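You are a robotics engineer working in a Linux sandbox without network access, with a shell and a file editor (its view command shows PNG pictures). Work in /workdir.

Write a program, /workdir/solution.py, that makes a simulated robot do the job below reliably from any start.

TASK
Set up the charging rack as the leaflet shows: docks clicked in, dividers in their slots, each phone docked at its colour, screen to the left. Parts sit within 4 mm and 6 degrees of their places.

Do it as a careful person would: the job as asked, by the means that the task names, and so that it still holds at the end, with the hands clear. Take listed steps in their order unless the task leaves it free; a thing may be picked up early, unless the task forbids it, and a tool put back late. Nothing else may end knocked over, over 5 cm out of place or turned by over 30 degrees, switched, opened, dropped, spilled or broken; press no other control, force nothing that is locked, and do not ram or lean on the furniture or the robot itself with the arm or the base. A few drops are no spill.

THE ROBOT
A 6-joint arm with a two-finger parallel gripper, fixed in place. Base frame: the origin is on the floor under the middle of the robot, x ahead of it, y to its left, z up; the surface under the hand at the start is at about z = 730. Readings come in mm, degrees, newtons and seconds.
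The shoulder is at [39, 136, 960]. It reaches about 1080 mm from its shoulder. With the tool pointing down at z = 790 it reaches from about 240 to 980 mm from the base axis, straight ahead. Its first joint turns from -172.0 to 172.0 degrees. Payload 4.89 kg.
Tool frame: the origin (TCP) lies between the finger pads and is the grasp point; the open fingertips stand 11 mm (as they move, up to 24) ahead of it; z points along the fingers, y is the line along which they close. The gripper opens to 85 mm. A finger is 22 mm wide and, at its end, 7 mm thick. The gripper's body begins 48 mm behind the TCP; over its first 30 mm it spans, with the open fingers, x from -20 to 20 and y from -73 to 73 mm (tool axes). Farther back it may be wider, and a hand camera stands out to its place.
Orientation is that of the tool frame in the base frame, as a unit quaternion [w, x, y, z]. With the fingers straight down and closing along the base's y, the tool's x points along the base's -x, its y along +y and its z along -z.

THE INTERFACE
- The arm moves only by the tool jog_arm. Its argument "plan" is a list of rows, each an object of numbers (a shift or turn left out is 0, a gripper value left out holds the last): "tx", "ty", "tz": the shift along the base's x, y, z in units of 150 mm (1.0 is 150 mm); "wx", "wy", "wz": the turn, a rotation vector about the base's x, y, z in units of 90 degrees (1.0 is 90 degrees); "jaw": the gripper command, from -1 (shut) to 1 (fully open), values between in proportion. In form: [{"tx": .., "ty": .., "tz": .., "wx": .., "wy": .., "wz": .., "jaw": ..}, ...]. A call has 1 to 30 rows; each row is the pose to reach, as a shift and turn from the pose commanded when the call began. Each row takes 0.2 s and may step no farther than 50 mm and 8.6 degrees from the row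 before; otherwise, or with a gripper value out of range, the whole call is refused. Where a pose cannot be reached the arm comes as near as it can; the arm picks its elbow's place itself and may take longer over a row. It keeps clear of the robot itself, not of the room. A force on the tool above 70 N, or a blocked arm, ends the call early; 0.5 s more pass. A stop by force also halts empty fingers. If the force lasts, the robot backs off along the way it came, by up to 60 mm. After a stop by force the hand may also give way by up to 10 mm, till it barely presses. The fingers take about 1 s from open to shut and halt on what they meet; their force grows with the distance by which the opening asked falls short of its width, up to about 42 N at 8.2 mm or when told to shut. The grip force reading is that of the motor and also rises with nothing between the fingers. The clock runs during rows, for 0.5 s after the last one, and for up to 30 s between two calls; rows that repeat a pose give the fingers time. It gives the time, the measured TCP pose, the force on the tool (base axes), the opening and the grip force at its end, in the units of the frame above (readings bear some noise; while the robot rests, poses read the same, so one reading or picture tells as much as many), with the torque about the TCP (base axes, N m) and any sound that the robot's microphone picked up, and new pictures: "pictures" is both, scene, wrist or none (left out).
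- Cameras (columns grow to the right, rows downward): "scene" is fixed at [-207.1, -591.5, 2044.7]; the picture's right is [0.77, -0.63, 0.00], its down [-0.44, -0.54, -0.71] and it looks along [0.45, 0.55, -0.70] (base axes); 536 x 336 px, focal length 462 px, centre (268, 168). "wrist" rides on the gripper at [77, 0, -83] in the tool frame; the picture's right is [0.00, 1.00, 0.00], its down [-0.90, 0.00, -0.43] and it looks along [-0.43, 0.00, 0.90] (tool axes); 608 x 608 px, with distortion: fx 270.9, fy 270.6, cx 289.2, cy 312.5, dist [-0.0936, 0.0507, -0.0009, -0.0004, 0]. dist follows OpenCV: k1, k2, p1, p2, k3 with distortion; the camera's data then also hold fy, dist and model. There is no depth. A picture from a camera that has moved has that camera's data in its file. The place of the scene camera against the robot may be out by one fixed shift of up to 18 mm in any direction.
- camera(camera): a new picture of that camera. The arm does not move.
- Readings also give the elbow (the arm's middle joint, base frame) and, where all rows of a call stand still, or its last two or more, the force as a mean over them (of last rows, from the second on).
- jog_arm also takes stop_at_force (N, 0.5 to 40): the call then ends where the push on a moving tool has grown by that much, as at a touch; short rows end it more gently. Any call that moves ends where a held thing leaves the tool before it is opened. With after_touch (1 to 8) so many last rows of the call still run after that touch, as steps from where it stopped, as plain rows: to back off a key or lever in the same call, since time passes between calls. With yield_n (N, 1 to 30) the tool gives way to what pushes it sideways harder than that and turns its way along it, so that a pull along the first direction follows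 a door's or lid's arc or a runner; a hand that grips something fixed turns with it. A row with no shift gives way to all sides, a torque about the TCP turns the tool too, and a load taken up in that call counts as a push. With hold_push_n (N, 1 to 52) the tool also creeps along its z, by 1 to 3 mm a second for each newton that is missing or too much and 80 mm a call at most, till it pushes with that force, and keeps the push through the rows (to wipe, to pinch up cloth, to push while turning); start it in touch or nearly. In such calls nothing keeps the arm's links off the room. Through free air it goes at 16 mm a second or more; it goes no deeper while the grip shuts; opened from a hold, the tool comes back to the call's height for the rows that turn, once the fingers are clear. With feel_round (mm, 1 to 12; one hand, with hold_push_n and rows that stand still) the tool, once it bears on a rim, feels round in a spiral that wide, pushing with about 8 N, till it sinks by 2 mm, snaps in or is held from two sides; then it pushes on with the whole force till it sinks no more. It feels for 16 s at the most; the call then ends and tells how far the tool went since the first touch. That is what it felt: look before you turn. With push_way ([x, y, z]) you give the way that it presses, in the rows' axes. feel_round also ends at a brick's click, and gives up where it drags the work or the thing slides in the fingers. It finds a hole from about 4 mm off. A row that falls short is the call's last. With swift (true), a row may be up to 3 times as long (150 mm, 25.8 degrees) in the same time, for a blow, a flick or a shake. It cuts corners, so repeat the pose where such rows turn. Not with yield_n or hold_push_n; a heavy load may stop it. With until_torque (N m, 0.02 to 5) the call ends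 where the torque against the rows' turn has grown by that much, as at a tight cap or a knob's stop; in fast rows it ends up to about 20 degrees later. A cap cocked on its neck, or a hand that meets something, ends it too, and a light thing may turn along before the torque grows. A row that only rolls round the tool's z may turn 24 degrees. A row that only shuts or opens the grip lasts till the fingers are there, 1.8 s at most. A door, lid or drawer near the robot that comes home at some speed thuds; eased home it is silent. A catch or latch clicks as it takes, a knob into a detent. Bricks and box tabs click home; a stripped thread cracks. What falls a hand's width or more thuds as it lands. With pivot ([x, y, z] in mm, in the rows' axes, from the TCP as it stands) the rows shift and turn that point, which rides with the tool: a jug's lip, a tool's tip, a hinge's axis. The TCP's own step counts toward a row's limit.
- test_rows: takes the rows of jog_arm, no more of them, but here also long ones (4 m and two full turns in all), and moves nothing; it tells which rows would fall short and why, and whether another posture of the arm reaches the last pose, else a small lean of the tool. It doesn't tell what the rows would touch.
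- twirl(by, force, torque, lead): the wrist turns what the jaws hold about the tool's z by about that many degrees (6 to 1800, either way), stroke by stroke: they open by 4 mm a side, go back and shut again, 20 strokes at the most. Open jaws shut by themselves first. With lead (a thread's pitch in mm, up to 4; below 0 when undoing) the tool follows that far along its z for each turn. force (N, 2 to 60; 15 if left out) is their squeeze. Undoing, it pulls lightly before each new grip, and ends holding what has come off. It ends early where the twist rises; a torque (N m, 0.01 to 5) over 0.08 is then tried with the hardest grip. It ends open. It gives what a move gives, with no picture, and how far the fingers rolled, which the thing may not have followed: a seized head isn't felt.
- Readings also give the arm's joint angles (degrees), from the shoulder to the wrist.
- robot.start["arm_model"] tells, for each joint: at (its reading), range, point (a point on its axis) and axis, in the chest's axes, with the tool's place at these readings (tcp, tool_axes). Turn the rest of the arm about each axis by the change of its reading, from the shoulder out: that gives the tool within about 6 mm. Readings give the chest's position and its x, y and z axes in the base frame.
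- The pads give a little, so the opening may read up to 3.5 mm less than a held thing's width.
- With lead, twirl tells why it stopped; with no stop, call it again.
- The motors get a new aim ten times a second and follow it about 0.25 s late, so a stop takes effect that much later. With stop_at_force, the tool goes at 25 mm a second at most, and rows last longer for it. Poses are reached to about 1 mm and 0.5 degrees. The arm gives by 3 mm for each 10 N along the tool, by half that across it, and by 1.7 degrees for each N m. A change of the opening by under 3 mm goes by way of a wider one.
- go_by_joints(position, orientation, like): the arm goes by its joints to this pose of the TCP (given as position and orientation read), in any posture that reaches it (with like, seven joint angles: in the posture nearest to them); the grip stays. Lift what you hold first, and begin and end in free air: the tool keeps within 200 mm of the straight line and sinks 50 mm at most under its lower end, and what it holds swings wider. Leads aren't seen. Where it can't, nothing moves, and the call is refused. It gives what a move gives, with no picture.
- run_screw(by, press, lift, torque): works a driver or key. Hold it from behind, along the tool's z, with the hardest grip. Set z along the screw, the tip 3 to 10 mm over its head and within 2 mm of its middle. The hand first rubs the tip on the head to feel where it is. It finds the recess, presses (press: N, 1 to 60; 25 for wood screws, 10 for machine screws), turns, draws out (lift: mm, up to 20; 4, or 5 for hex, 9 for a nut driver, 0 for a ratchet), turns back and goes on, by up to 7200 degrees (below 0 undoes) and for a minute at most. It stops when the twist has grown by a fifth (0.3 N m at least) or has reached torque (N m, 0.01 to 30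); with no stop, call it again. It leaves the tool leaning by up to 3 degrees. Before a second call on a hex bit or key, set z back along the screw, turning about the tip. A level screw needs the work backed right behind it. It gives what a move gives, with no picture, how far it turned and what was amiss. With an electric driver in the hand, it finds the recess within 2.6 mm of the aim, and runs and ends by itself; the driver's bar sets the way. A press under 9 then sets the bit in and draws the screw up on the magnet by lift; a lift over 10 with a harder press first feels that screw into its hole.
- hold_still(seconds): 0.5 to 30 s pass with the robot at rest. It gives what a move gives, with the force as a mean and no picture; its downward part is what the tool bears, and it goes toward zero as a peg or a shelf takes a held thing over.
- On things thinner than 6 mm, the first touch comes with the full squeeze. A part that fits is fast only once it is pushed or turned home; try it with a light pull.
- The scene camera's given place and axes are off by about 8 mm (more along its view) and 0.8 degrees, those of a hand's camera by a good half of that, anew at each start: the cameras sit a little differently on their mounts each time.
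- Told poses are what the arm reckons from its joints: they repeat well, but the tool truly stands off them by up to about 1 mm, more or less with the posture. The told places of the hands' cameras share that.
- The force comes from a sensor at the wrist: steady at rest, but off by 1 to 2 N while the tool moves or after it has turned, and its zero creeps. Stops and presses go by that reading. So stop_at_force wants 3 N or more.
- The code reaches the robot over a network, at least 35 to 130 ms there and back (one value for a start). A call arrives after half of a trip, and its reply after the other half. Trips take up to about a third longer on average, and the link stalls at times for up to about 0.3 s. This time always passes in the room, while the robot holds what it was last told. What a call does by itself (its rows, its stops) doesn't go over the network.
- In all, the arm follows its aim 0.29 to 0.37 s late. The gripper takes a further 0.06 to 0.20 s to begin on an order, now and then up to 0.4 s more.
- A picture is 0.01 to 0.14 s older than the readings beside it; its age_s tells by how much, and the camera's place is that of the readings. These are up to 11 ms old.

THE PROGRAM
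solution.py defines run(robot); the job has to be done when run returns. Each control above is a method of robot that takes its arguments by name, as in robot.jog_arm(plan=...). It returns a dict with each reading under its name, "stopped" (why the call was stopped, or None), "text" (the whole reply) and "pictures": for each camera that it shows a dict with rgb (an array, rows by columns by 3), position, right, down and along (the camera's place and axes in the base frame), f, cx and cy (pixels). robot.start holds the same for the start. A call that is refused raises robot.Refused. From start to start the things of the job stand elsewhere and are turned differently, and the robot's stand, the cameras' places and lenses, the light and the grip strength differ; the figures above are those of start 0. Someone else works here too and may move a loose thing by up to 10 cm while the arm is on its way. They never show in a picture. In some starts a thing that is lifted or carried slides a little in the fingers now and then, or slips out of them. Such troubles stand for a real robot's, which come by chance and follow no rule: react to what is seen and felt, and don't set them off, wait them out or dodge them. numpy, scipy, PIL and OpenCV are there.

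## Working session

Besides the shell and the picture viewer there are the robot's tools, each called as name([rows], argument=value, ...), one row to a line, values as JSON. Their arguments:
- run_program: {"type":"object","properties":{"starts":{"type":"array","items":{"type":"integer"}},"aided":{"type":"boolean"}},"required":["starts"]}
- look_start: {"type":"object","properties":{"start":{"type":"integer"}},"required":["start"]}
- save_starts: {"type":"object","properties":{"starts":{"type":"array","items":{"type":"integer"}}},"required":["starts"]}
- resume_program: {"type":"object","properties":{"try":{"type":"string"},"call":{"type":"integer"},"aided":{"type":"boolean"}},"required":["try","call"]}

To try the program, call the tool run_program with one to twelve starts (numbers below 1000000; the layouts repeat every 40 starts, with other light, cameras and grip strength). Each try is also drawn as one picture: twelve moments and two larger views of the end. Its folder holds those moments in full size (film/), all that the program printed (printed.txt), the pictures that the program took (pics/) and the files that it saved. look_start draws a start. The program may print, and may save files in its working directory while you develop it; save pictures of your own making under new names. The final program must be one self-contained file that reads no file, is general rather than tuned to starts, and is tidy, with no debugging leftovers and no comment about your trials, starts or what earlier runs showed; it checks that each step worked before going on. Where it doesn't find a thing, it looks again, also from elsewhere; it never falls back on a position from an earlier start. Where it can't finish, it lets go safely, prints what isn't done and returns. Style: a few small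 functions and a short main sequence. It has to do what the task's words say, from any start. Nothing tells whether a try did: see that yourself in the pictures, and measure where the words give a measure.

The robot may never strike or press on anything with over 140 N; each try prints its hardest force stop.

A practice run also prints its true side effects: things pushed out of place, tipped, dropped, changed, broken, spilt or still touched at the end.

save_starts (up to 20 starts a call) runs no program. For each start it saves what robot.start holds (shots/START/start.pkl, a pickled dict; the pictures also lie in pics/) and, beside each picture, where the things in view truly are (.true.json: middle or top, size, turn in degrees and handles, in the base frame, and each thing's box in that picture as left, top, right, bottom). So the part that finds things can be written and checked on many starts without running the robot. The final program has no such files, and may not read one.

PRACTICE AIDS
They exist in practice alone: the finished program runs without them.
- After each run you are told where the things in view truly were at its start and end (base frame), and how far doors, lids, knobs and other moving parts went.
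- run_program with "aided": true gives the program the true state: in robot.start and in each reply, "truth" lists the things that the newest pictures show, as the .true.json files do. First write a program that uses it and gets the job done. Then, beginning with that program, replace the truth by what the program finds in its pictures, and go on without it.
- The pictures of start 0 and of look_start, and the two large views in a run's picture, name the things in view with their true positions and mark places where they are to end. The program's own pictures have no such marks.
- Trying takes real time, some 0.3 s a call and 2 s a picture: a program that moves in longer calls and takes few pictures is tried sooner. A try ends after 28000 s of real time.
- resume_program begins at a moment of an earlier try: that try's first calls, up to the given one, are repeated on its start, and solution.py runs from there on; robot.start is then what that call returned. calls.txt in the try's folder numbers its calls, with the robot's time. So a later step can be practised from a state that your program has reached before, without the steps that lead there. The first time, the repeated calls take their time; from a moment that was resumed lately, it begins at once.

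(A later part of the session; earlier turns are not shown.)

View /workdir/tmp/m.png

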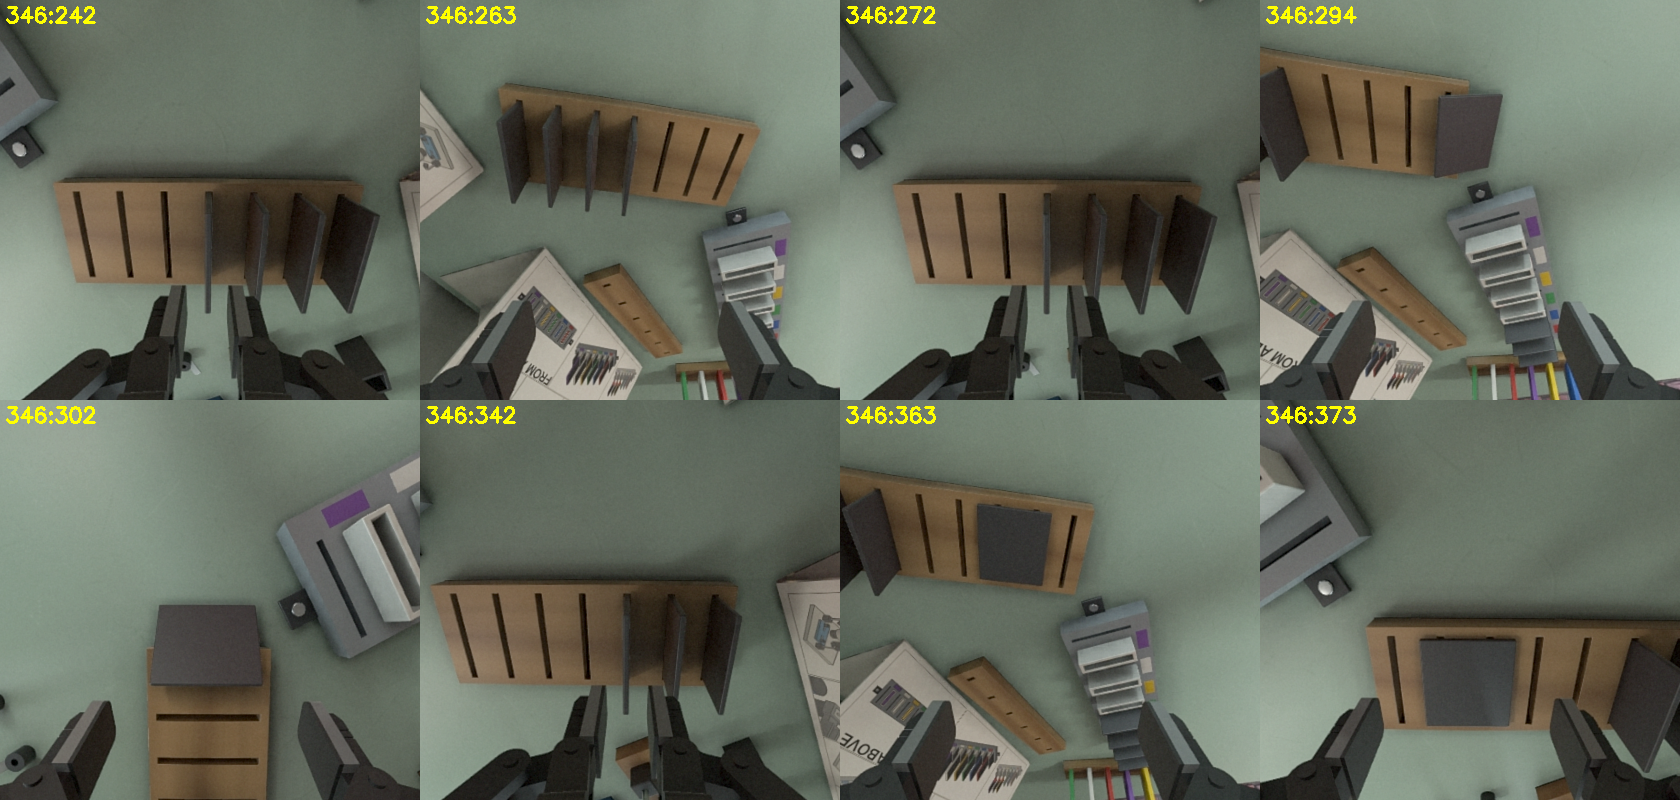

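run_program(starts=[364,366,367,369,371,373,379,383,387,391,395,399], aided=false)

```text
start 364: the program ran to its end; ended at 1124 s after 419 calls; force stops 0; side effects: none; picture: runs/027_start364/film.png
truly, at the start (base frame, mm): black divider middle [621.0, 30.0, 766.0], turned -4.0 degrees; black divider middle [653.0, 28.0, 766.0], turned -4.0 degrees; black divider middle [685.0, 25.0, 766.0], turned -4.0 degrees; black divider middle [717.0, 23.0, 766.0], turned -4.0 degrees; black divider middle [749.0, 21.0, 766.0], turned -4.0 degrees; black divider middle [780.0, 18.0, 766.0], turned -4.0 degrees; black divider middle [812.0, 16.0, 766.0], turned -4.0 degrees; small red phone middle [671.0, 635.0, 796.0], turned -7.0 degrees; small blue phone middle [546.0, 650.0, 796.0], turned -7.0 degrees; small green phone middle [754.0, 625.0, 796.0], turned -7.0 degrees; small yellow phone middle [587.0, 645.0, 796.0], turned -7.0 degrees; small white phone middle [712.0, 630.0, 796.0], turned -7.0 degrees; small purple phone middle [629.0, 640.0, 796.0], turned -7.0 degrees; white dock middle [798.0, 502.0, 747.0], turned 129.0 degrees; white dock middle [780.0, 353.0, 756.0], turned -79.0 degrees; white dock middle [790.0, 304.0, 756.0], turned -79.0 degrees
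truly, at the end (base frame, mm): black divider middle [680.0, 469.0, 770.0], turned 90.0 degrees; black divider middle [680.0, 419.0, 770.0], turned 90.0 degrees; black divider middle [680.0, 369.0, 770.0], turned 90.0 degrees; black divider middle [680.0, 319.0, 770.0], turned 90.0 degrees; black divider middle [680.0, 270.0, 770.0], turned 90.0 degrees; black divider middle [680.0, 219.0, 770.0], turned 90.0 degrees; black divider middle [680.0, 170.0, 770.0], turned 90.0 degrees; small red phone middle [680.0, 445.0, 820.0], turned -90.0 degrees; small blue phone middle [680.0, 395.0, 820.0], turned -90.0 degrees; small green phone middle [680.0, 345.0, 820.0], turned -90.0 degrees; small yellow phone middle [680.0, 295.0, 820.0], turned -90.0 degrees; small white phone middle [680.0, 245.0, 820.0], turned -90.0 degrees; small purple phone middle [680.0, 195.0, 820.0], turned -90.0 degrees; white dock middle [680.0, 445.0, 759.0], turned 90.0 degrees; white dock middle [680.0, 345.0, 759.0], turned -90.0 degrees; white dock middle [680.0, 295.0, 759.0], turned -90.0 degrees
The rack is set up.

start 366: the program ran to its end; ended at 1134 s after 425 calls; force stops 0; side effects: none; picture: runs/027_start366/film.png
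truly, at the start (base frame, mm): black divider middle [592.0, 58.0, 766.0], turned -9.0 degrees; black divider middle [624.0, 53.0, 766.0], turned -9.0 degrees; black divider middle [655.0, 48.0, 766.0], turned -9.0 degrees; black divider middle [687.0, 43.0, 766.0], turned -9.0 degrees; black divider middle [719.0, 38.0, 766.0], turned -9.0 degrees; black divider middle [750.0, 34.0, 766.0], turned -9.0 degrees; black divider middle [782.0, 29.0, 766.0], turned -9.0 degrees; small red phone middle [661.0, 636.0, 796.0], turned 31.0 degrees; small blue phone middle [553.0, 572.0, 796.0], turned 31.0 degrees; small green phone middle [734.0, 679.0, 796.0], turned 31.0 degrees; small yellow phone middle [589.0, 594.0, 796.0], turned 31.0 degrees; small white phone middle [697.0, 658.0, 796.0], turned 31.0 degrees; small purple phone middle [625.0, 615.0, 796.0], turned 31.0 degrees; white dock middle [861.0, 621.0, 739.0], turned -120.0 degrees; white dock middle [837.0, 506.0, 756.0], turned -93.0 degrees; white dock middle [835.0, 456.0, 756.0], turned -93.0 degrees
truly, at the end (base frame, mm): black divider middle [680.0, 519.0, 770.0], turned 90.0 degrees; black divider middle [680.0, 470.0, 770.0], turned 90.0 degrees; black divider middle [680.0, 420.0, 770.0], turned 90.0 degrees; black divider middle [680.0, 370.0, 770.0], turned 90.0 degrees; black divider middle [680.0, 319.0, 770.0], turned 90.0 degrees; black divider middle [680.0, 269.0, 770.0], turned 90.0 degrees; black divider middle [680.0, 219.0, 770.0], turned 90.0 degrees; small red phone middle [680.0, 495.0, 820.0], turned -90.0 degrees; small blue phone middle [680.0, 445.0, 820.0], turned -90.0 degrees; small green phone middle [680.0, 395.0, 820.0], turned -90.0 degrees; small yellow phone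 middle [680.0, 345.0, 820.0], turned -90.0 degrees; small white phone middle [680.0, 295.0, 820.0], turned -90.0 degrees; small purple phone middle [680.0, 245.0, 820.0], turned -90.0 degrees; white dock middle [680.0, 495.0, 759.0], turned -90.0 degrees; white dock middle [680.0, 445.0, 759.0], turned -90.0 degrees; white dock middle [680.0, 395.0, 759.0], turned -91.0 degrees
The rack is set up.

start 367: the program ran to its end; ended at 1234 s after 436 calls; force stops 0; side effects: none; picture: runs/027_start367/film.png
truly, at the start (base frame, mm): black divider middle [490.0, -29.0, 766.0], turned 2.0 degrees; black divider middle [522.0, -28.0, 766.0], turned 2.0 degrees; black divider middle [554.0, -27.0, 766.0], turned 2.0 degrees; black divider middle [586.0, -27.0, 766.0], turned 2.0 degrees; black divider middle [618.0, -26.0, 766.0], turned 2.0 degrees; black divider middle [650.0, -25.0, 766.0], turned 2.0 degrees; black divider middle [681.0, -24.0, 766.0], turned 2.0 degrees; small red phone middle [693.0, 570.0, 796.0], turned 6.0 degrees; small blue phone middle [568.0, 557.0, 796.0], turned 6.0 degrees; small green phone middle [776.0, 580.0, 796.0], turned 6.0 degrees; small yellow phone middle [609.0, 561.0, 796.0], turned 6.0 degrees; small white phone middle [735.0, 575.0, 796.0], turned 6.0 degrees; small purple phone middle [651.0, 566.0, 796.0], turned 6.0 degrees; white dock middle [744.0, 477.0, 747.0], turned 57.0 degrees; white dock middle [710.0, 306.0, 756.0], turned -86.0 degrees; white dock middle [714.0, 256.0, 756.0], turned -86.0 degrees
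truly, at the end (base frame, mm): black divider middle [580.0, 120.0, 770.0], turned 90.0 degrees; black divider middle [580.0, 170.0, 770.0], turned 90.0 degrees; black divider middle [580.0, 220.0, 770.0], turned 90.0 degrees; black divider middle [580.0, 270.0, 770.0], turned 90.0 degrees; black divider middle [580.0, 320.0, 770.0], turned 90.0 degrees; black divider middle [580.0, 370.0, 770.0], turned 90.0 degrees; black divider middle [580.0, 419.0, 770.0], turned 90.0 degrees; small red phone middle [580.0, 395.0, 820.0], turned -90.0 degrees; small blue phone middle [580.0, 345.0, 820.0], turned -90.0 degrees; small green phone middle [580.0, 295.0, 820.0], turned -90.0 degrees; small yellow phone middle [580.0, 245.0, 820.0], turned -90.0 degrees; small white phone middle [580.0, 195.0, 820.0], turned -90.0 degrees; small purple phone middle [580.0, 145.0, 820.0], turned -90.0 degrees; white dock middle [580.0, 345.0, 759.0], turned 90.0 degrees; white dock middle [580.0, 295.0, 759.0], turned -90.0 degrees; white dock middle [580.0, 245.0, 759.0], turned -90.0 degrees
Looking again: the dock is not in the fingers
The rack is set up.

start 369: the program ran to its end; ended at 1271 s after 469 calls; force stops 0; side effects: none; picture: runs/027_start369/film.png
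truly, at the start (base frame, mm): black divider middle [575.0, 22.0, 766.0], turned -10.0 degrees; black divider middle [606.0, 17.0, 766.0], turned -10.0 degrees; black divider middle [638.0, 12.0, 766.0], turned -10.0 degrees; black divider middle [669.0, 6.0, 766.0], turned -10.0 degrees; black divider middle [701.0, 1.0, 766.0], turned -10.0 degrees; black divider middle [732.0, -4.0, 766.0], turned -10.0 degrees; black divider middle [764.0, -10.0, 766.0], turned -10.0 degrees; small red phone middle [616.0, 613.0, 796.0], turned -24.0 degrees; small blue phone middle [501.0, 664.0, 796.0], turned -24.0 degrees; small green phone middle [693.0, 579.0, 796.0], turned -24.0 degrees; small yellow phone middle [539.0, 647.0, 796.0], turned -24.0 degrees; small white phone middle [654.0, 596.0, 796.0], turned -24.0 degrees; small purple phone middle [578.0, 630.0, 796.0], turned -24.0 degrees; white dock middle [707.0, 494.0, 747.0], turned 70.0 degrees; white dock middle [673.0, 366.0, 756.0], turned -92.0 degrees; white dock middle [672.0, 316.0, 756.0], turned -92.0 degrees
truly, at the end (base frame, mm): black divider middle [580.0, 470.0, 770.0], turned 90.0 degrees; black divider middle [580.0, 420.0, 770.0], turned 90.0 degrees; black divider middle [580.0, 370.0, 770.0], turned 90.0 degrees; black divider middle [580.0, 320.0, 770.0], turned 90.0 degrees; black divider middle [580.0, 270.0, 770.0], turned 90.0 degrees; black divider middle [580.0, 220.0, 770.0], turned 90.0 degrees; black divider middle [580.0, 170.0, 770.0], turned 91.0 degrees; small red phone middle [580.0, 445.0, 820.0], turned -89.0 degrees; small blue phone middle [580.0, 395.0, 820.0], turned -89.0 degrees; small green phone middle [580.0, 345.0, 820.0], turned -89.0 degrees; small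 yellow phone middle [580.0, 295.0, 820.0], turned -89.0 degrees; small white phone middle [580.0, 245.0, 820.0], turned -89.0 degrees; small purple phone middle [580.0, 195.0, 820.0], turned -89.0 degrees; white dock middle [580.0, 445.0, 759.0], turned -89.0 degrees; white dock middle [580.0, 345.0, 759.0], turned -89.0 degrees; white dock middle [580.0, 295.0, 759.0], turned -89.0 degrees
Looking again: the dock has moved
Looking again: the divider is stuck
The rack is set up.

start 371: the program ran to its end; ended at 1123 s after 410 calls; force stops 0; side effects: none; picture: runs/027_start371/film.png
truly, at the start (base frame, mm): black divider middle [699.0, 46.0, 766.0], turned 1.0 degrees; black divider middle [731.0, 47.0, 766.0], turned 1.0 degrees; black divider middle [763.0, 47.0, 766.0], turned 1.0 degrees; black divider middle [795.0, 48.0, 766.0], turned 1.0 degrees; black divider middle [827.0, 48.0, 766.0], turned 1.0 degrees; black divider middle [859.0, 49.0, 766.0], turned 1.0 degrees; black divider middle [891.0, 49.0, 766.0], turned 1.0 degrees; small red phone middle [724.0, 583.0, 796.0], turned 3.0 degrees; small blue phone middle [598.0, 576.0, 796.0], turned 3.0 degrees; small green phone middle [808.0, 588.0, 796.0], turned 3.0 degrees; small yellow phone middle [640.0, 579.0, 796.0], turned 3.0 degrees; small white phone middle [766.0, 586.0, 796.0], turned 3.0 degrees; small purple phone middle [682.0, 581.0, 796.0], turned 3.0 degrees; white dock middle [778.0, 492.0, 748.0], turned 69.0 degrees; white dock middle [804.0, 413.0, 756.0], turned -73.0 degrees; white dock middle [818.0, 365.0, 756.0], turned -73.0 degrees
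truly, at the end (base frame, mm): black divider middle [680.0, 169.0, 770.0], turned 90.0 degrees; black divider middle [680.0, 219.0, 770.0], turned 90.0 degrees; black divider middle [680.0, 270.0, 770.0], turned 90.0 degrees; black divider middle [680.0, 320.0, 770.0], turned 90.0 degrees; black divider middle [680.0, 369.0, 770.0], turned 90.0 degrees; black divider middle [680.0, 419.0, 770.0], turned 90.0 degrees; black divider middle [680.0, 469.0, 770.0], turned 90.0 degrees; small red phone middle [680.0, 445.0, 820.0], turned -90.0 degrees; small blue phone middle [680.0, 395.0, 820.0], turned -90.0 degrees; small green phone middle [680.0, 345.0, 820.0], turned -90.0 degrees; small yellow phone middle [680.0, 295.0, 820.0], turned -90.0 degrees; small white phone middle [680.0, 245.0, 820.0], turned -90.0 degrees; small purple phone middle [680.0, 195.0, 820.0], turned -90.0 degrees; white dock middle [680.0, 445.0, 759.0], turned 90.0 degrees; white dock middle [680.0, 345.0, 759.0], turned -90.0 degrees; white dock middle [680.0, 295.0, 759.0], turned -90.0 degrees
The rack is set up.

start 373: the program ran to its end; ended at 1126 s after 411 calls; force stops 0; side effects: none; picture: runs/027_start373/film.png
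truly, at the start (base frame, mm): black divider middle [583.0, 29.0, 766.0], turned -14.0 degrees; black divider middle [614.0, 21.0, 766.0], turned -14.0 degrees; black divider middle [645.0, 14.0, 766.0], turned -14.0 degrees; black divider middle [676.0, 6.0, 766.0], turned -14.0 degrees; black divider middle [707.0, -1.0, 766.0], turned -14.0 degrees; black divider middle [738.0, -9.0, 766.0], turned -14.0 degrees; black divider middle [769.0, -16.0, 766.0], turned -14.0 degrees; small red phone middle [749.0, 603.0, 796.0], turned -2.0 degrees; small blue phone middle [623.0, 608.0, 796.0], turned -2.0 degrees; small green phone middle [833.0, 600.0, 796.0], turned -2.0 degrees; small yellow phone middle [665.0, 607.0, 796.0], turned -2.0 degrees; small white phone middle [791.0, 602.0, 796.0], turned -2.0 degrees; small purple phone middle [707.0, 605.0, 796.0], turned -2.0 degrees; white dock middle [777.0, 482.0, 747.0], turned -48.0 degrees; white dock middle [778.0, 369.0, 756.0], turned -85.0 degrees; white dock middle [783.0, 319.0, 756.0], turned -85.0 degrees
truly, at the end (base frame, mm): black divider middle [630.0, 470.0, 770.0], turned 90.0 degrees; black divider middle [630.0, 420.0, 770.0], turned 90.0 degrees; black divider middle [630.0, 370.0, 770.0], turned 90.0 degrees; black divider middle [630.0, 319.0, 770.0], turned 90.0 degrees; black divider middle [630.0, 269.0, 770.0], turned 90.0 degrees; black divider middle [630.0, 220.0, 770.0], turned 90.0 degrees; black divider middle [630.0, 169.0, 770.0], turned 90.0 degrees; small red phone middle [630.0, 445.0, 820.0], turned -90.0 degrees; small blue phone middle [630.0, 395.0, 820.0], turned -90.0 degrees; small green phone middle [630.0, 345.0, 820.0], turned -90.0 degrees; small yellow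 phone middle [630.0, 295.0, 820.0], turned -90.0 degrees; small white phone middle [630.0, 245.0, 820.0], turned -90.0 degrees; small purple phone middle [630.0, 195.0, 820.0], turned -90.0 degrees; white dock middle [630.0, 445.0, 759.0], turned -90.0 degrees; white dock middle [630.0, 395.0, 759.0], turned -90.0 degrees; white dock middle [630.0, 345.0, 759.0], turned -90.0 degrees
The rack is set up.

start 379: the program ran to its end; ended at 1196 s after 429 calls; force stops 0; side effects: none; picture: runs/027_start379/film.png
truly, at the start (base frame, mm): black divider middle [724.0, 14.0, 766.0], turned -1.0 degrees; black divider middle [756.0, 14.0, 766.0], turned -1.0 degrees; black divider middle [788.0, 13.0, 766.0], turned -1.0 degrees; black divider middle [820.0, 13.0, 766.0], turned -1.0 degrees; black divider middle [852.0, 13.0, 766.0], turned -1.0 degrees; black divider middle [884.0, 12.0, 766.0], turned -1.0 degrees; black divider middle [916.0, 12.0, 766.0], turned -1.0 degrees; small red phone middle [837.0, 540.0, 796.0], turned 5.0 degrees; small blue phone middle [711.0, 528.0, 796.0], turned 5.0 degrees; small green phone middle [920.0, 548.0, 796.0], turned 5.0 degrees; small yellow phone middle [753.0, 532.0, 796.0], turned 5.0 degrees; small white phone middle [879.0, 544.0, 796.0], turned 5.0 degrees; small purple phone middle [795.0, 536.0, 796.0], turned 5.0 degrees; white dock middle [882.0, 445.0, 747.0], turned 127.0 degrees; white dock middle [837.0, 328.0, 756.0], turned -95.0 degrees; white dock middle [833.0, 278.0, 756.0], turned -95.0 degrees
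truly, at the end (base frame, mm): black divider middle [730.0, 420.0, 770.0], turned 90.0 degrees; black divider middle [730.0, 369.0, 770.0], turned 90.0 degrees; black divider middle [730.0, 319.0, 770.0], turned 90.0 degrees; black divider middle [730.0, 269.0, 770.0], turned 90.0 degrees; black divider middle [730.0, 219.0, 770.0], turned 90.0 degrees; black divider middle [730.0, 171.0, 770.0], turned 90.0 degrees; black divider middle [730.0, 119.0, 770.0], turned 90.0 degrees; small red phone middle [730.0, 395.0, 820.0], turned -90.0 degrees; small blue phone middle [730.0, 345.0, 820.0], turned -90.0 degrees; small green phone middle [730.0, 295.0, 820.0], turned -90.0 degrees; small yellow phone middle [730.0, 245.0, 820.0], turned -90.0 degrees; small white phone middle [730.0, 195.0, 820.0], turned -90.0 degrees; small purple phone middle [730.0, 145.0, 820.0], turned -90.0 degrees; white dock middle [730.0, 395.0, 759.0], turned 90.0 degrees; white dock middle [730.0, 295.0, 759.0], turned -90.0 degrees; white dock middle [730.0, 245.0, 759.0], turned -90.0 degrees
The rack is set up.

start 383: the program ran to its end; ended at 1050 s after 412 calls; force stops 0; side effects: none; picture: runs/027_start383/film.png
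truly, at the start (base frame, mm): black divider middle [601.0, 61.0, 766.0], turned 21.0 degrees; black divider middle [630.0, 73.0, 766.0], turned 21.0 degrees; black divider middle [660.0, 84.0, 766.0], turned 21.0 degrees; black divider middle [690.0, 96.0, 766.0], turned 21.0 degrees; black divider middle [720.0, 107.0, 766.0], turned 21.0 degrees; black divider middle [750.0, 119.0, 766.0], turned 21.0 degrees; black divider middle [780.0, 131.0, 766.0], turned 21.0 degrees; small red phone middle [756.0, 634.0, 796.0], turned 26.0 degrees; small blue phone middle [643.0, 579.0, 796.0], turned 26.0 degrees; small green phone middle [832.0, 671.0, 796.0], turned 26.0 degrees; small yellow phone middle [681.0, 597.0, 796.0], turned 26.0 degrees; small white phone middle [794.0, 652.0, 796.0], turned 26.0 degrees; small purple phone middle [718.0, 616.0, 796.0], turned 26.0 degrees; white dock middle [897.0, 477.0, 756.0], turned -93.0 degrees; white dock middle [895.0, 427.0, 756.0], turned -93.0 degrees; white dock middle [892.0, 377.0, 756.0], turned -93.0 degrees
truly, at the end (base frame, mm): black divider middle [730.0, 220.0, 770.0], turned 90.0 degrees; black divider middle [730.0, 270.0, 770.0], turned 90.0 degrees; black divider middle [730.0, 320.0, 770.0], turned 90.0 degrees; black divider middle [730.0, 370.0, 770.0], turned 90.0 degrees; black divider middle [730.0, 420.0, 770.0], turned 90.0 degrees; black divider middle [730.0, 469.0, 770.0], turned 90.0 degrees; black divider middle [730.0, 520.0, 770.0], turned 90.0 degrees; small red phone middle [730.0, 495.0, 820.0], turned -90.0 degrees; small blue phone middle [730.0, 445.0, 820.0], turned -90.0 degrees; small green phone middle [730.0, 395.0, 820.0], turned -90.0 degrees; small yellow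 phone middle [730.0, 345.0, 820.0], turned -90.0 degrees; small white phone middle [730.0, 295.0, 820.0], turned -90.0 degrees; small purple phone middle [730.0, 245.0, 820.0], turned -90.0 degrees; white dock middle [730.0, 495.0, 759.0], turned -90.0 degrees; white dock middle [730.0, 445.0, 759.0], turned -90.0 degrees; white dock middle [730.0, 395.0, 759.0], turned -90.0 degrees
The rack is set up.

start 387: the program ran to its end; ended at 1188 s after 434 calls; force stops 0; side effects: none; picture: runs/027_start387/film.png
truly, at the start (base frame, mm): black divider middle [559.0, 85.0, 766.0], turned 8.0 degrees; black divider middle [590.0, 90.0, 766.0], turned 8.0 degrees; black divider middle [622.0, 94.0, 766.0], turned 8.0 degrees; black divider middle [654.0, 98.0, 766.0], turned 8.0 degrees; black divider middle [685.0, 103.0, 766.0], turned 8.0 degrees; black divider middle [717.0, 107.0, 766.0], turned 8.0 degrees; black divider middle [749.0, 112.0, 766.0], turned 8.0 degrees; small red phone middle [593.0, 693.0, 796.0], turned 9.0 degrees; small blue phone middle [468.0, 674.0, 796.0], turned 9.0 degrees; small green phone middle [676.0, 705.0, 796.0], turned 9.0 degrees; small yellow phone middle [510.0, 680.0, 796.0], turned 9.0 degrees; small white phone middle [634.0, 699.0, 796.0], turned 9.0 degrees; small purple phone middle [551.0, 686.0, 796.0], turned 9.0 degrees; white dock middle [609.0, 593.0, 747.0], turned 91.0 degrees; white dock middle [704.0, 424.0, 756.0], turned -73.0 degrees; white dock middle [719.0, 377.0, 756.0], turned -73.0 degrees
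truly, at the end (base frame, mm): black divider middle [580.0, 220.0, 770.0], turned 90.0 degrees; black divider middle [580.0, 270.0, 770.0], turned 90.0 degrees; black divider middle [580.0, 320.0, 770.0], turned 90.0 degrees; black divider middle [580.0, 371.0, 770.0], turned 90.0 degrees; black divider middle [580.0, 419.0, 770.0], turned 90.0 degrees; black divider middle [580.0, 469.0, 770.0], turned 90.0 degrees; black divider middle [580.0, 519.0, 770.0], turned 90.0 degrees; small red phone middle [580.0, 495.0, 820.0], turned -90.0 degrees; small blue phone middle [580.0, 445.0, 820.0], turned -90.0 degrees; small green phone middle [580.0, 395.0, 820.0], turned -90.0 degrees; small yellow phone middle [580.0, 345.0, 820.0], turned -90.0 degrees; small white phone middle [580.0, 295.0, 820.0], turned -90.0 degrees; small purple phone middle [580.0, 245.0, 820.0], turned -90.0 degrees; white dock middle [580.0, 495.0, 759.0], turned 90.0 degrees; white dock middle [580.0, 395.0, 759.0], turned -90.0 degrees; white dock middle [580.0, 345.0, 759.0], turned -90.0 degrees
Looking again: the dock is not in the fingers
The rack is set up.

start 391: the program ran to its end; ended at 1169 s after 424 calls; force stops 0; side effects: none; picture: runs/027_start391/film.png
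truly, at the start (base frame, mm): black divider middle [666.0, 95.0, 766.0], turned 14.0 degrees; black divider middle [698.0, 103.0, 766.0], turned 14.0 degrees; black divider middle [729.0, 110.0, 766.0], turned 14.0 degrees; black divider middle [760.0, 118.0, 766.0], turned 14.0 degrees; black divider middle [791.0, 125.0, 766.0], turned 14.0 degrees; black divider middle [822.0, 133.0, 766.0], turned 14.0 degrees; black divider middle [853.0, 141.0, 766.0], turned 14.0 degrees; small red phone middle [664.0, 691.0, 796.0], turned 25.0 degrees; small blue phone middle [550.0, 638.0, 796.0], turned 25.0 degrees; small green phone middle [740.0, 726.0, 796.0], turned 25.0 degrees; small yellow phone middle [588.0, 655.0, 796.0], turned 25.0 degrees; small white phone middle [702.0, 708.0, 796.0], turned 25.0 degrees; small purple phone middle [626.0, 673.0, 796.0], turned 25.0 degrees; white dock middle [840.0, 612.0, 750.0], turned -162.0 degrees; white dock middle [829.0, 529.0, 756.0], turned -84.0 degrees; white dock middle [835.0, 479.0, 756.0], turned -84.0 degrees
truly, at the end (base frame, mm): black divider middle [680.0, 270.0, 770.0], turned 90.0 degrees; black divider middle [680.0, 319.0, 770.0], turned 90.0 degrees; black divider middle [680.0, 370.0, 770.0], turned 90.0 degrees; black divider middle [680.0, 420.0, 770.0], turned 90.0 degrees; black divider middle [680.0, 470.0, 770.0], turned 90.0 degrees; black divider middle [680.0, 519.0, 770.0], turned 90.0 degrees; black divider middle [680.0, 571.0, 770.0], turned 90.0 degrees; small red phone middle [680.0, 545.0, 820.0], turned -90.0 degrees; small blue phone middle [680.0, 495.0, 820.0], turned -90.0 degrees; small green phone middle [680.0, 445.0, 820.0], turned -90.0 degrees; small yellow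 phone middle [680.0, 395.0, 820.0], turned -90.0 degrees; small white phone middle [680.0, 345.0, 820.0], turned -90.0 degrees; small purple phone middle [680.0, 295.0, 820.0], turned -90.0 degrees; white dock middle [680.0, 295.0, 759.0], turned 90.0 degrees; white dock middle [680.0, 495.0, 759.0], turned -90.0 degrees; white dock middle [680.0, 445.0, 759.0], turned -90.0 degrees
The rack is set up.

start 395: the program ran to its end; ended at 1196 s after 420 calls; force stops 0; side effects: none; picture: runs/027_start395/film.png
truly, at the start (base frame, mm): black divider middle [555.0, -5.0, 766.0], turned -21.0 degrees; black divider middle [584.0, -17.0, 766.0], turned -21.0 degrees; black divider middle [614.0, -29.0, 766.0], turned -21.0 degrees; black divider middle [644.0, -40.0, 766.0], turned -21.0 degrees; black divider middle [674.0, -52.0, 766.0], turned -21.0 degrees; black divider middle [704.0, -63.0, 766.0], turned -21.0 degrees; black divider middle [733.0, -75.0, 766.0], turned -21.0 degrees; small red phone middle [673.0, 557.0, 796.0], turned 20.0 degrees; small blue phone middle [554.0, 515.0, 796.0], turned 20.0 degrees; small green phone middle [752.0, 586.0, 796.0], turned 20.0 degrees; small yellow phone middle [594.0, 529.0, 796.0], turned 20.0 degrees; small white phone middle [712.0, 572.0, 796.0], turned 20.0 degrees; small purple phone middle [633.0, 543.0, 796.0], turned 20.0 degrees; white dock middle [759.0, 439.0, 747.0], turned -90.0 degrees; white dock middle [760.0, 345.0, 756.0], turned -90.0 degrees; white dock middle [760.0, 295.0, 756.0], turned -90.0 degrees
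truly, at the end (base frame, mm): black divider middle [630.0, 420.0, 770.0], turned 90.0 degrees; black divider middle [630.0, 370.0, 770.0], turned 90.0 degrees; black divider middle [630.0, 320.0, 770.0], turned 90.0 degrees; black divider middle [630.0, 269.0, 770.0], turned 90.0 degrees; black divider middle [630.0, 220.0, 770.0], turned 90.0 degrees; black divider middle [630.0, 170.0, 770.0], turned 90.0 degrees; black divider middle [630.0, 120.0, 770.0], turned 90.0 degrees; small red phone middle [630.0, 395.0, 820.0], turned -91.0 degrees; small blue phone middle [630.0, 345.0, 820.0], turned -90.0 degrees; small green phone middle [630.0, 295.0, 820.0], turned -91.0 degrees; small yellow phone middle [630.0, 245.0, 820.0], turned -91.0 degrees; small white phone middle [630.0, 195.0, 820.0], turned -91.0 degrees; small purple phone middle [630.0, 145.0, 820.0], turned -91.0 degrees; white dock middle [630.0, 395.0, 759.0], turned -91.0 degrees; white dock middle [630.0, 295.0, 759.0], turned -91.0 degrees; white dock middle [630.0, 245.0, 759.0], turned -91.0 degrees
The rack is set up.

start 399: the program ran to its end; ended at 1146 s after 434 calls; force stops 0; side effects: none; picture: runs/027_start399/film.png
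truly, at the start (base frame, mm): black divider middle [463.0, 31.0, 766.0], turned -2.0 degrees; black divider middle [495.0, 30.0, 766.0], turned -2.0 degrees; black divider middle [527.0, 29.0, 766.0], turned -2.0 degrees; black divider middle [559.0, 28.0, 766.0], turned -2.0 degrees; black divider middle [591.0, 27.0, 766.0], turned -2.0 degrees; black divider middle [623.0, 26.0, 766.0], turned -2.0 degrees; black divider middle [655.0, 25.0, 766.0], turned -2.0 degrees; small red phone middle [726.0, 619.0, 796.0], turned -15.0 degrees; small blue phone middle [605.0, 651.0, 796.0], turned -15.0 degrees; small green phone middle [808.0, 597.0, 796.0], turned -15.0 degrees; small yellow phone middle [645.0, 640.0, 796.0], turned -15.0 degrees; small white phone middle [767.0, 608.0, 796.0], turned -15.0 degrees; small purple phone middle [686.0, 629.0, 796.0], turned -15.0 degrees; white dock middle [747.0, 481.0, 747.0], turned 30.0 degrees; white dock middle [668.0, 401.0, 756.0], turned -90.0 degrees; white dock middle [668.0, 351.0, 756.0], turned -90.0 degrees
truly, at the end (base frame, mm): black divider middle [580.0, 469.0, 770.0], turned 90.0 degrees; black divider middle [580.0, 420.0, 770.0], turned 90.0 degrees; black divider middle [580.0, 369.0, 770.0], turned 90.0 degrees; black divider middle [580.0, 320.0, 770.0], turned 90.0 degrees; black divider middle [580.0, 270.0, 770.0], turned 90.0 degrees; black divider middle [580.0, 221.0, 770.0], turned 90.0 degrees; black divider middle [580.0, 169.0, 770.0], turned 90.0 degrees; small red phone middle [580.0, 445.0, 820.0], turned -90.0 degrees; small blue phone middle [580.0, 395.0, 820.0], turned -90.0 degrees; small green phone middle [580.0, 345.0, 820.0], turned -90.0 degrees; small yellow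 phone middle [580.0, 295.0, 820.0], turned -90.0 degrees; small white phone middle [580.0, 245.0, 820.0], turned -90.0 degrees; small purple phone middle [580.0, 195.0, 820.0], turned -90.0 degrees; white dock middle [580.0, 445.0, 759.0], turned 90.0 degrees; white dock middle [580.0, 295.0, 759.0], turned -90.0 degrees; white dock middle [580.0, 245.0, 759.0], turned -90.0 degrees
Looking again: the divider is not in the fingers
The rack is set up.
```

```bash
cd /workdir; ./py - <<'E'
import cv2,glob,os,numpy as np
ims=[]
for d in sorted(glob.glob('runs/027_start*')):
    im=cv2.imread(d+'/film.png'); c=im[680:860,800:1120]; c=cv2.resize(c,None,fx=1.6,fy=1.6,interpolation=cv2.INTER_CUBIC)
    cv2.putText(c,d[-3:],(5,22),0,0.7,(0,255,255),2); ims.append(c)
cv2.imwrite('tmp/ends.png',np.vstack([np.hstack(ims[k:k+3]) for k in range(0,12,3)]))
rows=[]
for d in ('026_start322','027_start367','027_start369','027_start387','027_start399'):
    L=[l.split() for l in open(f'runs/{d}/calls.txt')]
    cams=[int(l[0]) for l in L if 'camera' in l]
    files=sorted(glob.glob(f'runs/{d}/pics/*_wrist.png'))[1:]
    groups=[[0]]
    for k in range(1,len(cams)):
        if cams[k]-cams[k-1]<=3: groups[-1].append(k)
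        else: groups.append([k])
    print(d,len(cams),len(files),[(cams[g[0]],len(g)) for g in groups])
    for gi,g in enumerate(groups):
        if gi and len(g)>=8 and gi<len(groups)-1:
            ks=[groups[gi-1][-1],g[5],g[6],g[-1] if len(g)>9 else groups[gi+1][0]]
            row=[]
            for k in ks:
                im=cv2.imread(files[k])[80:440,90:490]; im=np.uint8(255*(im/255)**0.75); im=cv2.resize(im,None,fx=.85,fy=.85)
                cv2.putText(im,f'{d[-3:]}:{cams[k]}',(5,22),0,0.7,(0,255,255),2); row.append(im)
            rows.append(np.hstack(row))
cv2.imwrite('tmp/m.png',np.vstack(rows))
E
```

```text
026_start322 59 59 [(3, 14), (48, 1), (66, 1), (84, 1), (102, 1), (121, 1), (133, 10), (172, 6), (202, 1), (220, 1), (238, 1), (256, 1), (274, 1), (292, 1), (311, 6), (341, 1), (359, 1), (378, 1), (397, 1), (416, 1), (436, 7)]
027_start367 59 59 [(3, 14), (48, 1), (55, 10), (92, 1), (110, 1), (128, 1), (146, 1), (164, 6), (194, 1), (212, 1), (230, 1), (248, 1), (266, 1), (284, 1), (302, 6), (332, 1), (351, 1), (369, 1), (387, 1), (405, 1), (423, 7)]
027_start369 69 69 [(3, 24), (72, 1), (91, 1), (109, 1), (127, 1), (145, 1), (164, 6), (194, 1), (213, 1), (231, 1), (249, 1), (268, 1), (287, 1), (297, 10), (335, 6), (365, 1), (383, 1), (401, 1), (419, 1), (437, 1), (456, 7)]
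027_start387 58 58 [(3, 14), (48, 1), (56, 9), (92, 1), (110, 1), (128, 1), (146, 1), (164, 6), (193, 1), (211, 1), (229, 1), (247, 1), (265, 1), (283, 1), (301, 6), (330, 1), (349, 1), (367, 1), (385, 1), (403, 1), (421, 7)]
027_start399 58 58 [(3, 14), (48, 1), (67, 1), (85, 1), (103, 1), (121, 1), (139, 6), (168, 1), (186, 1), (204, 1), (213, 9), (248, 1), (266, 1), (284, 1), (302, 6), (331, 1), (349, 1), (367, 1), (385, 1), (403, 1), (421, 7)]
```

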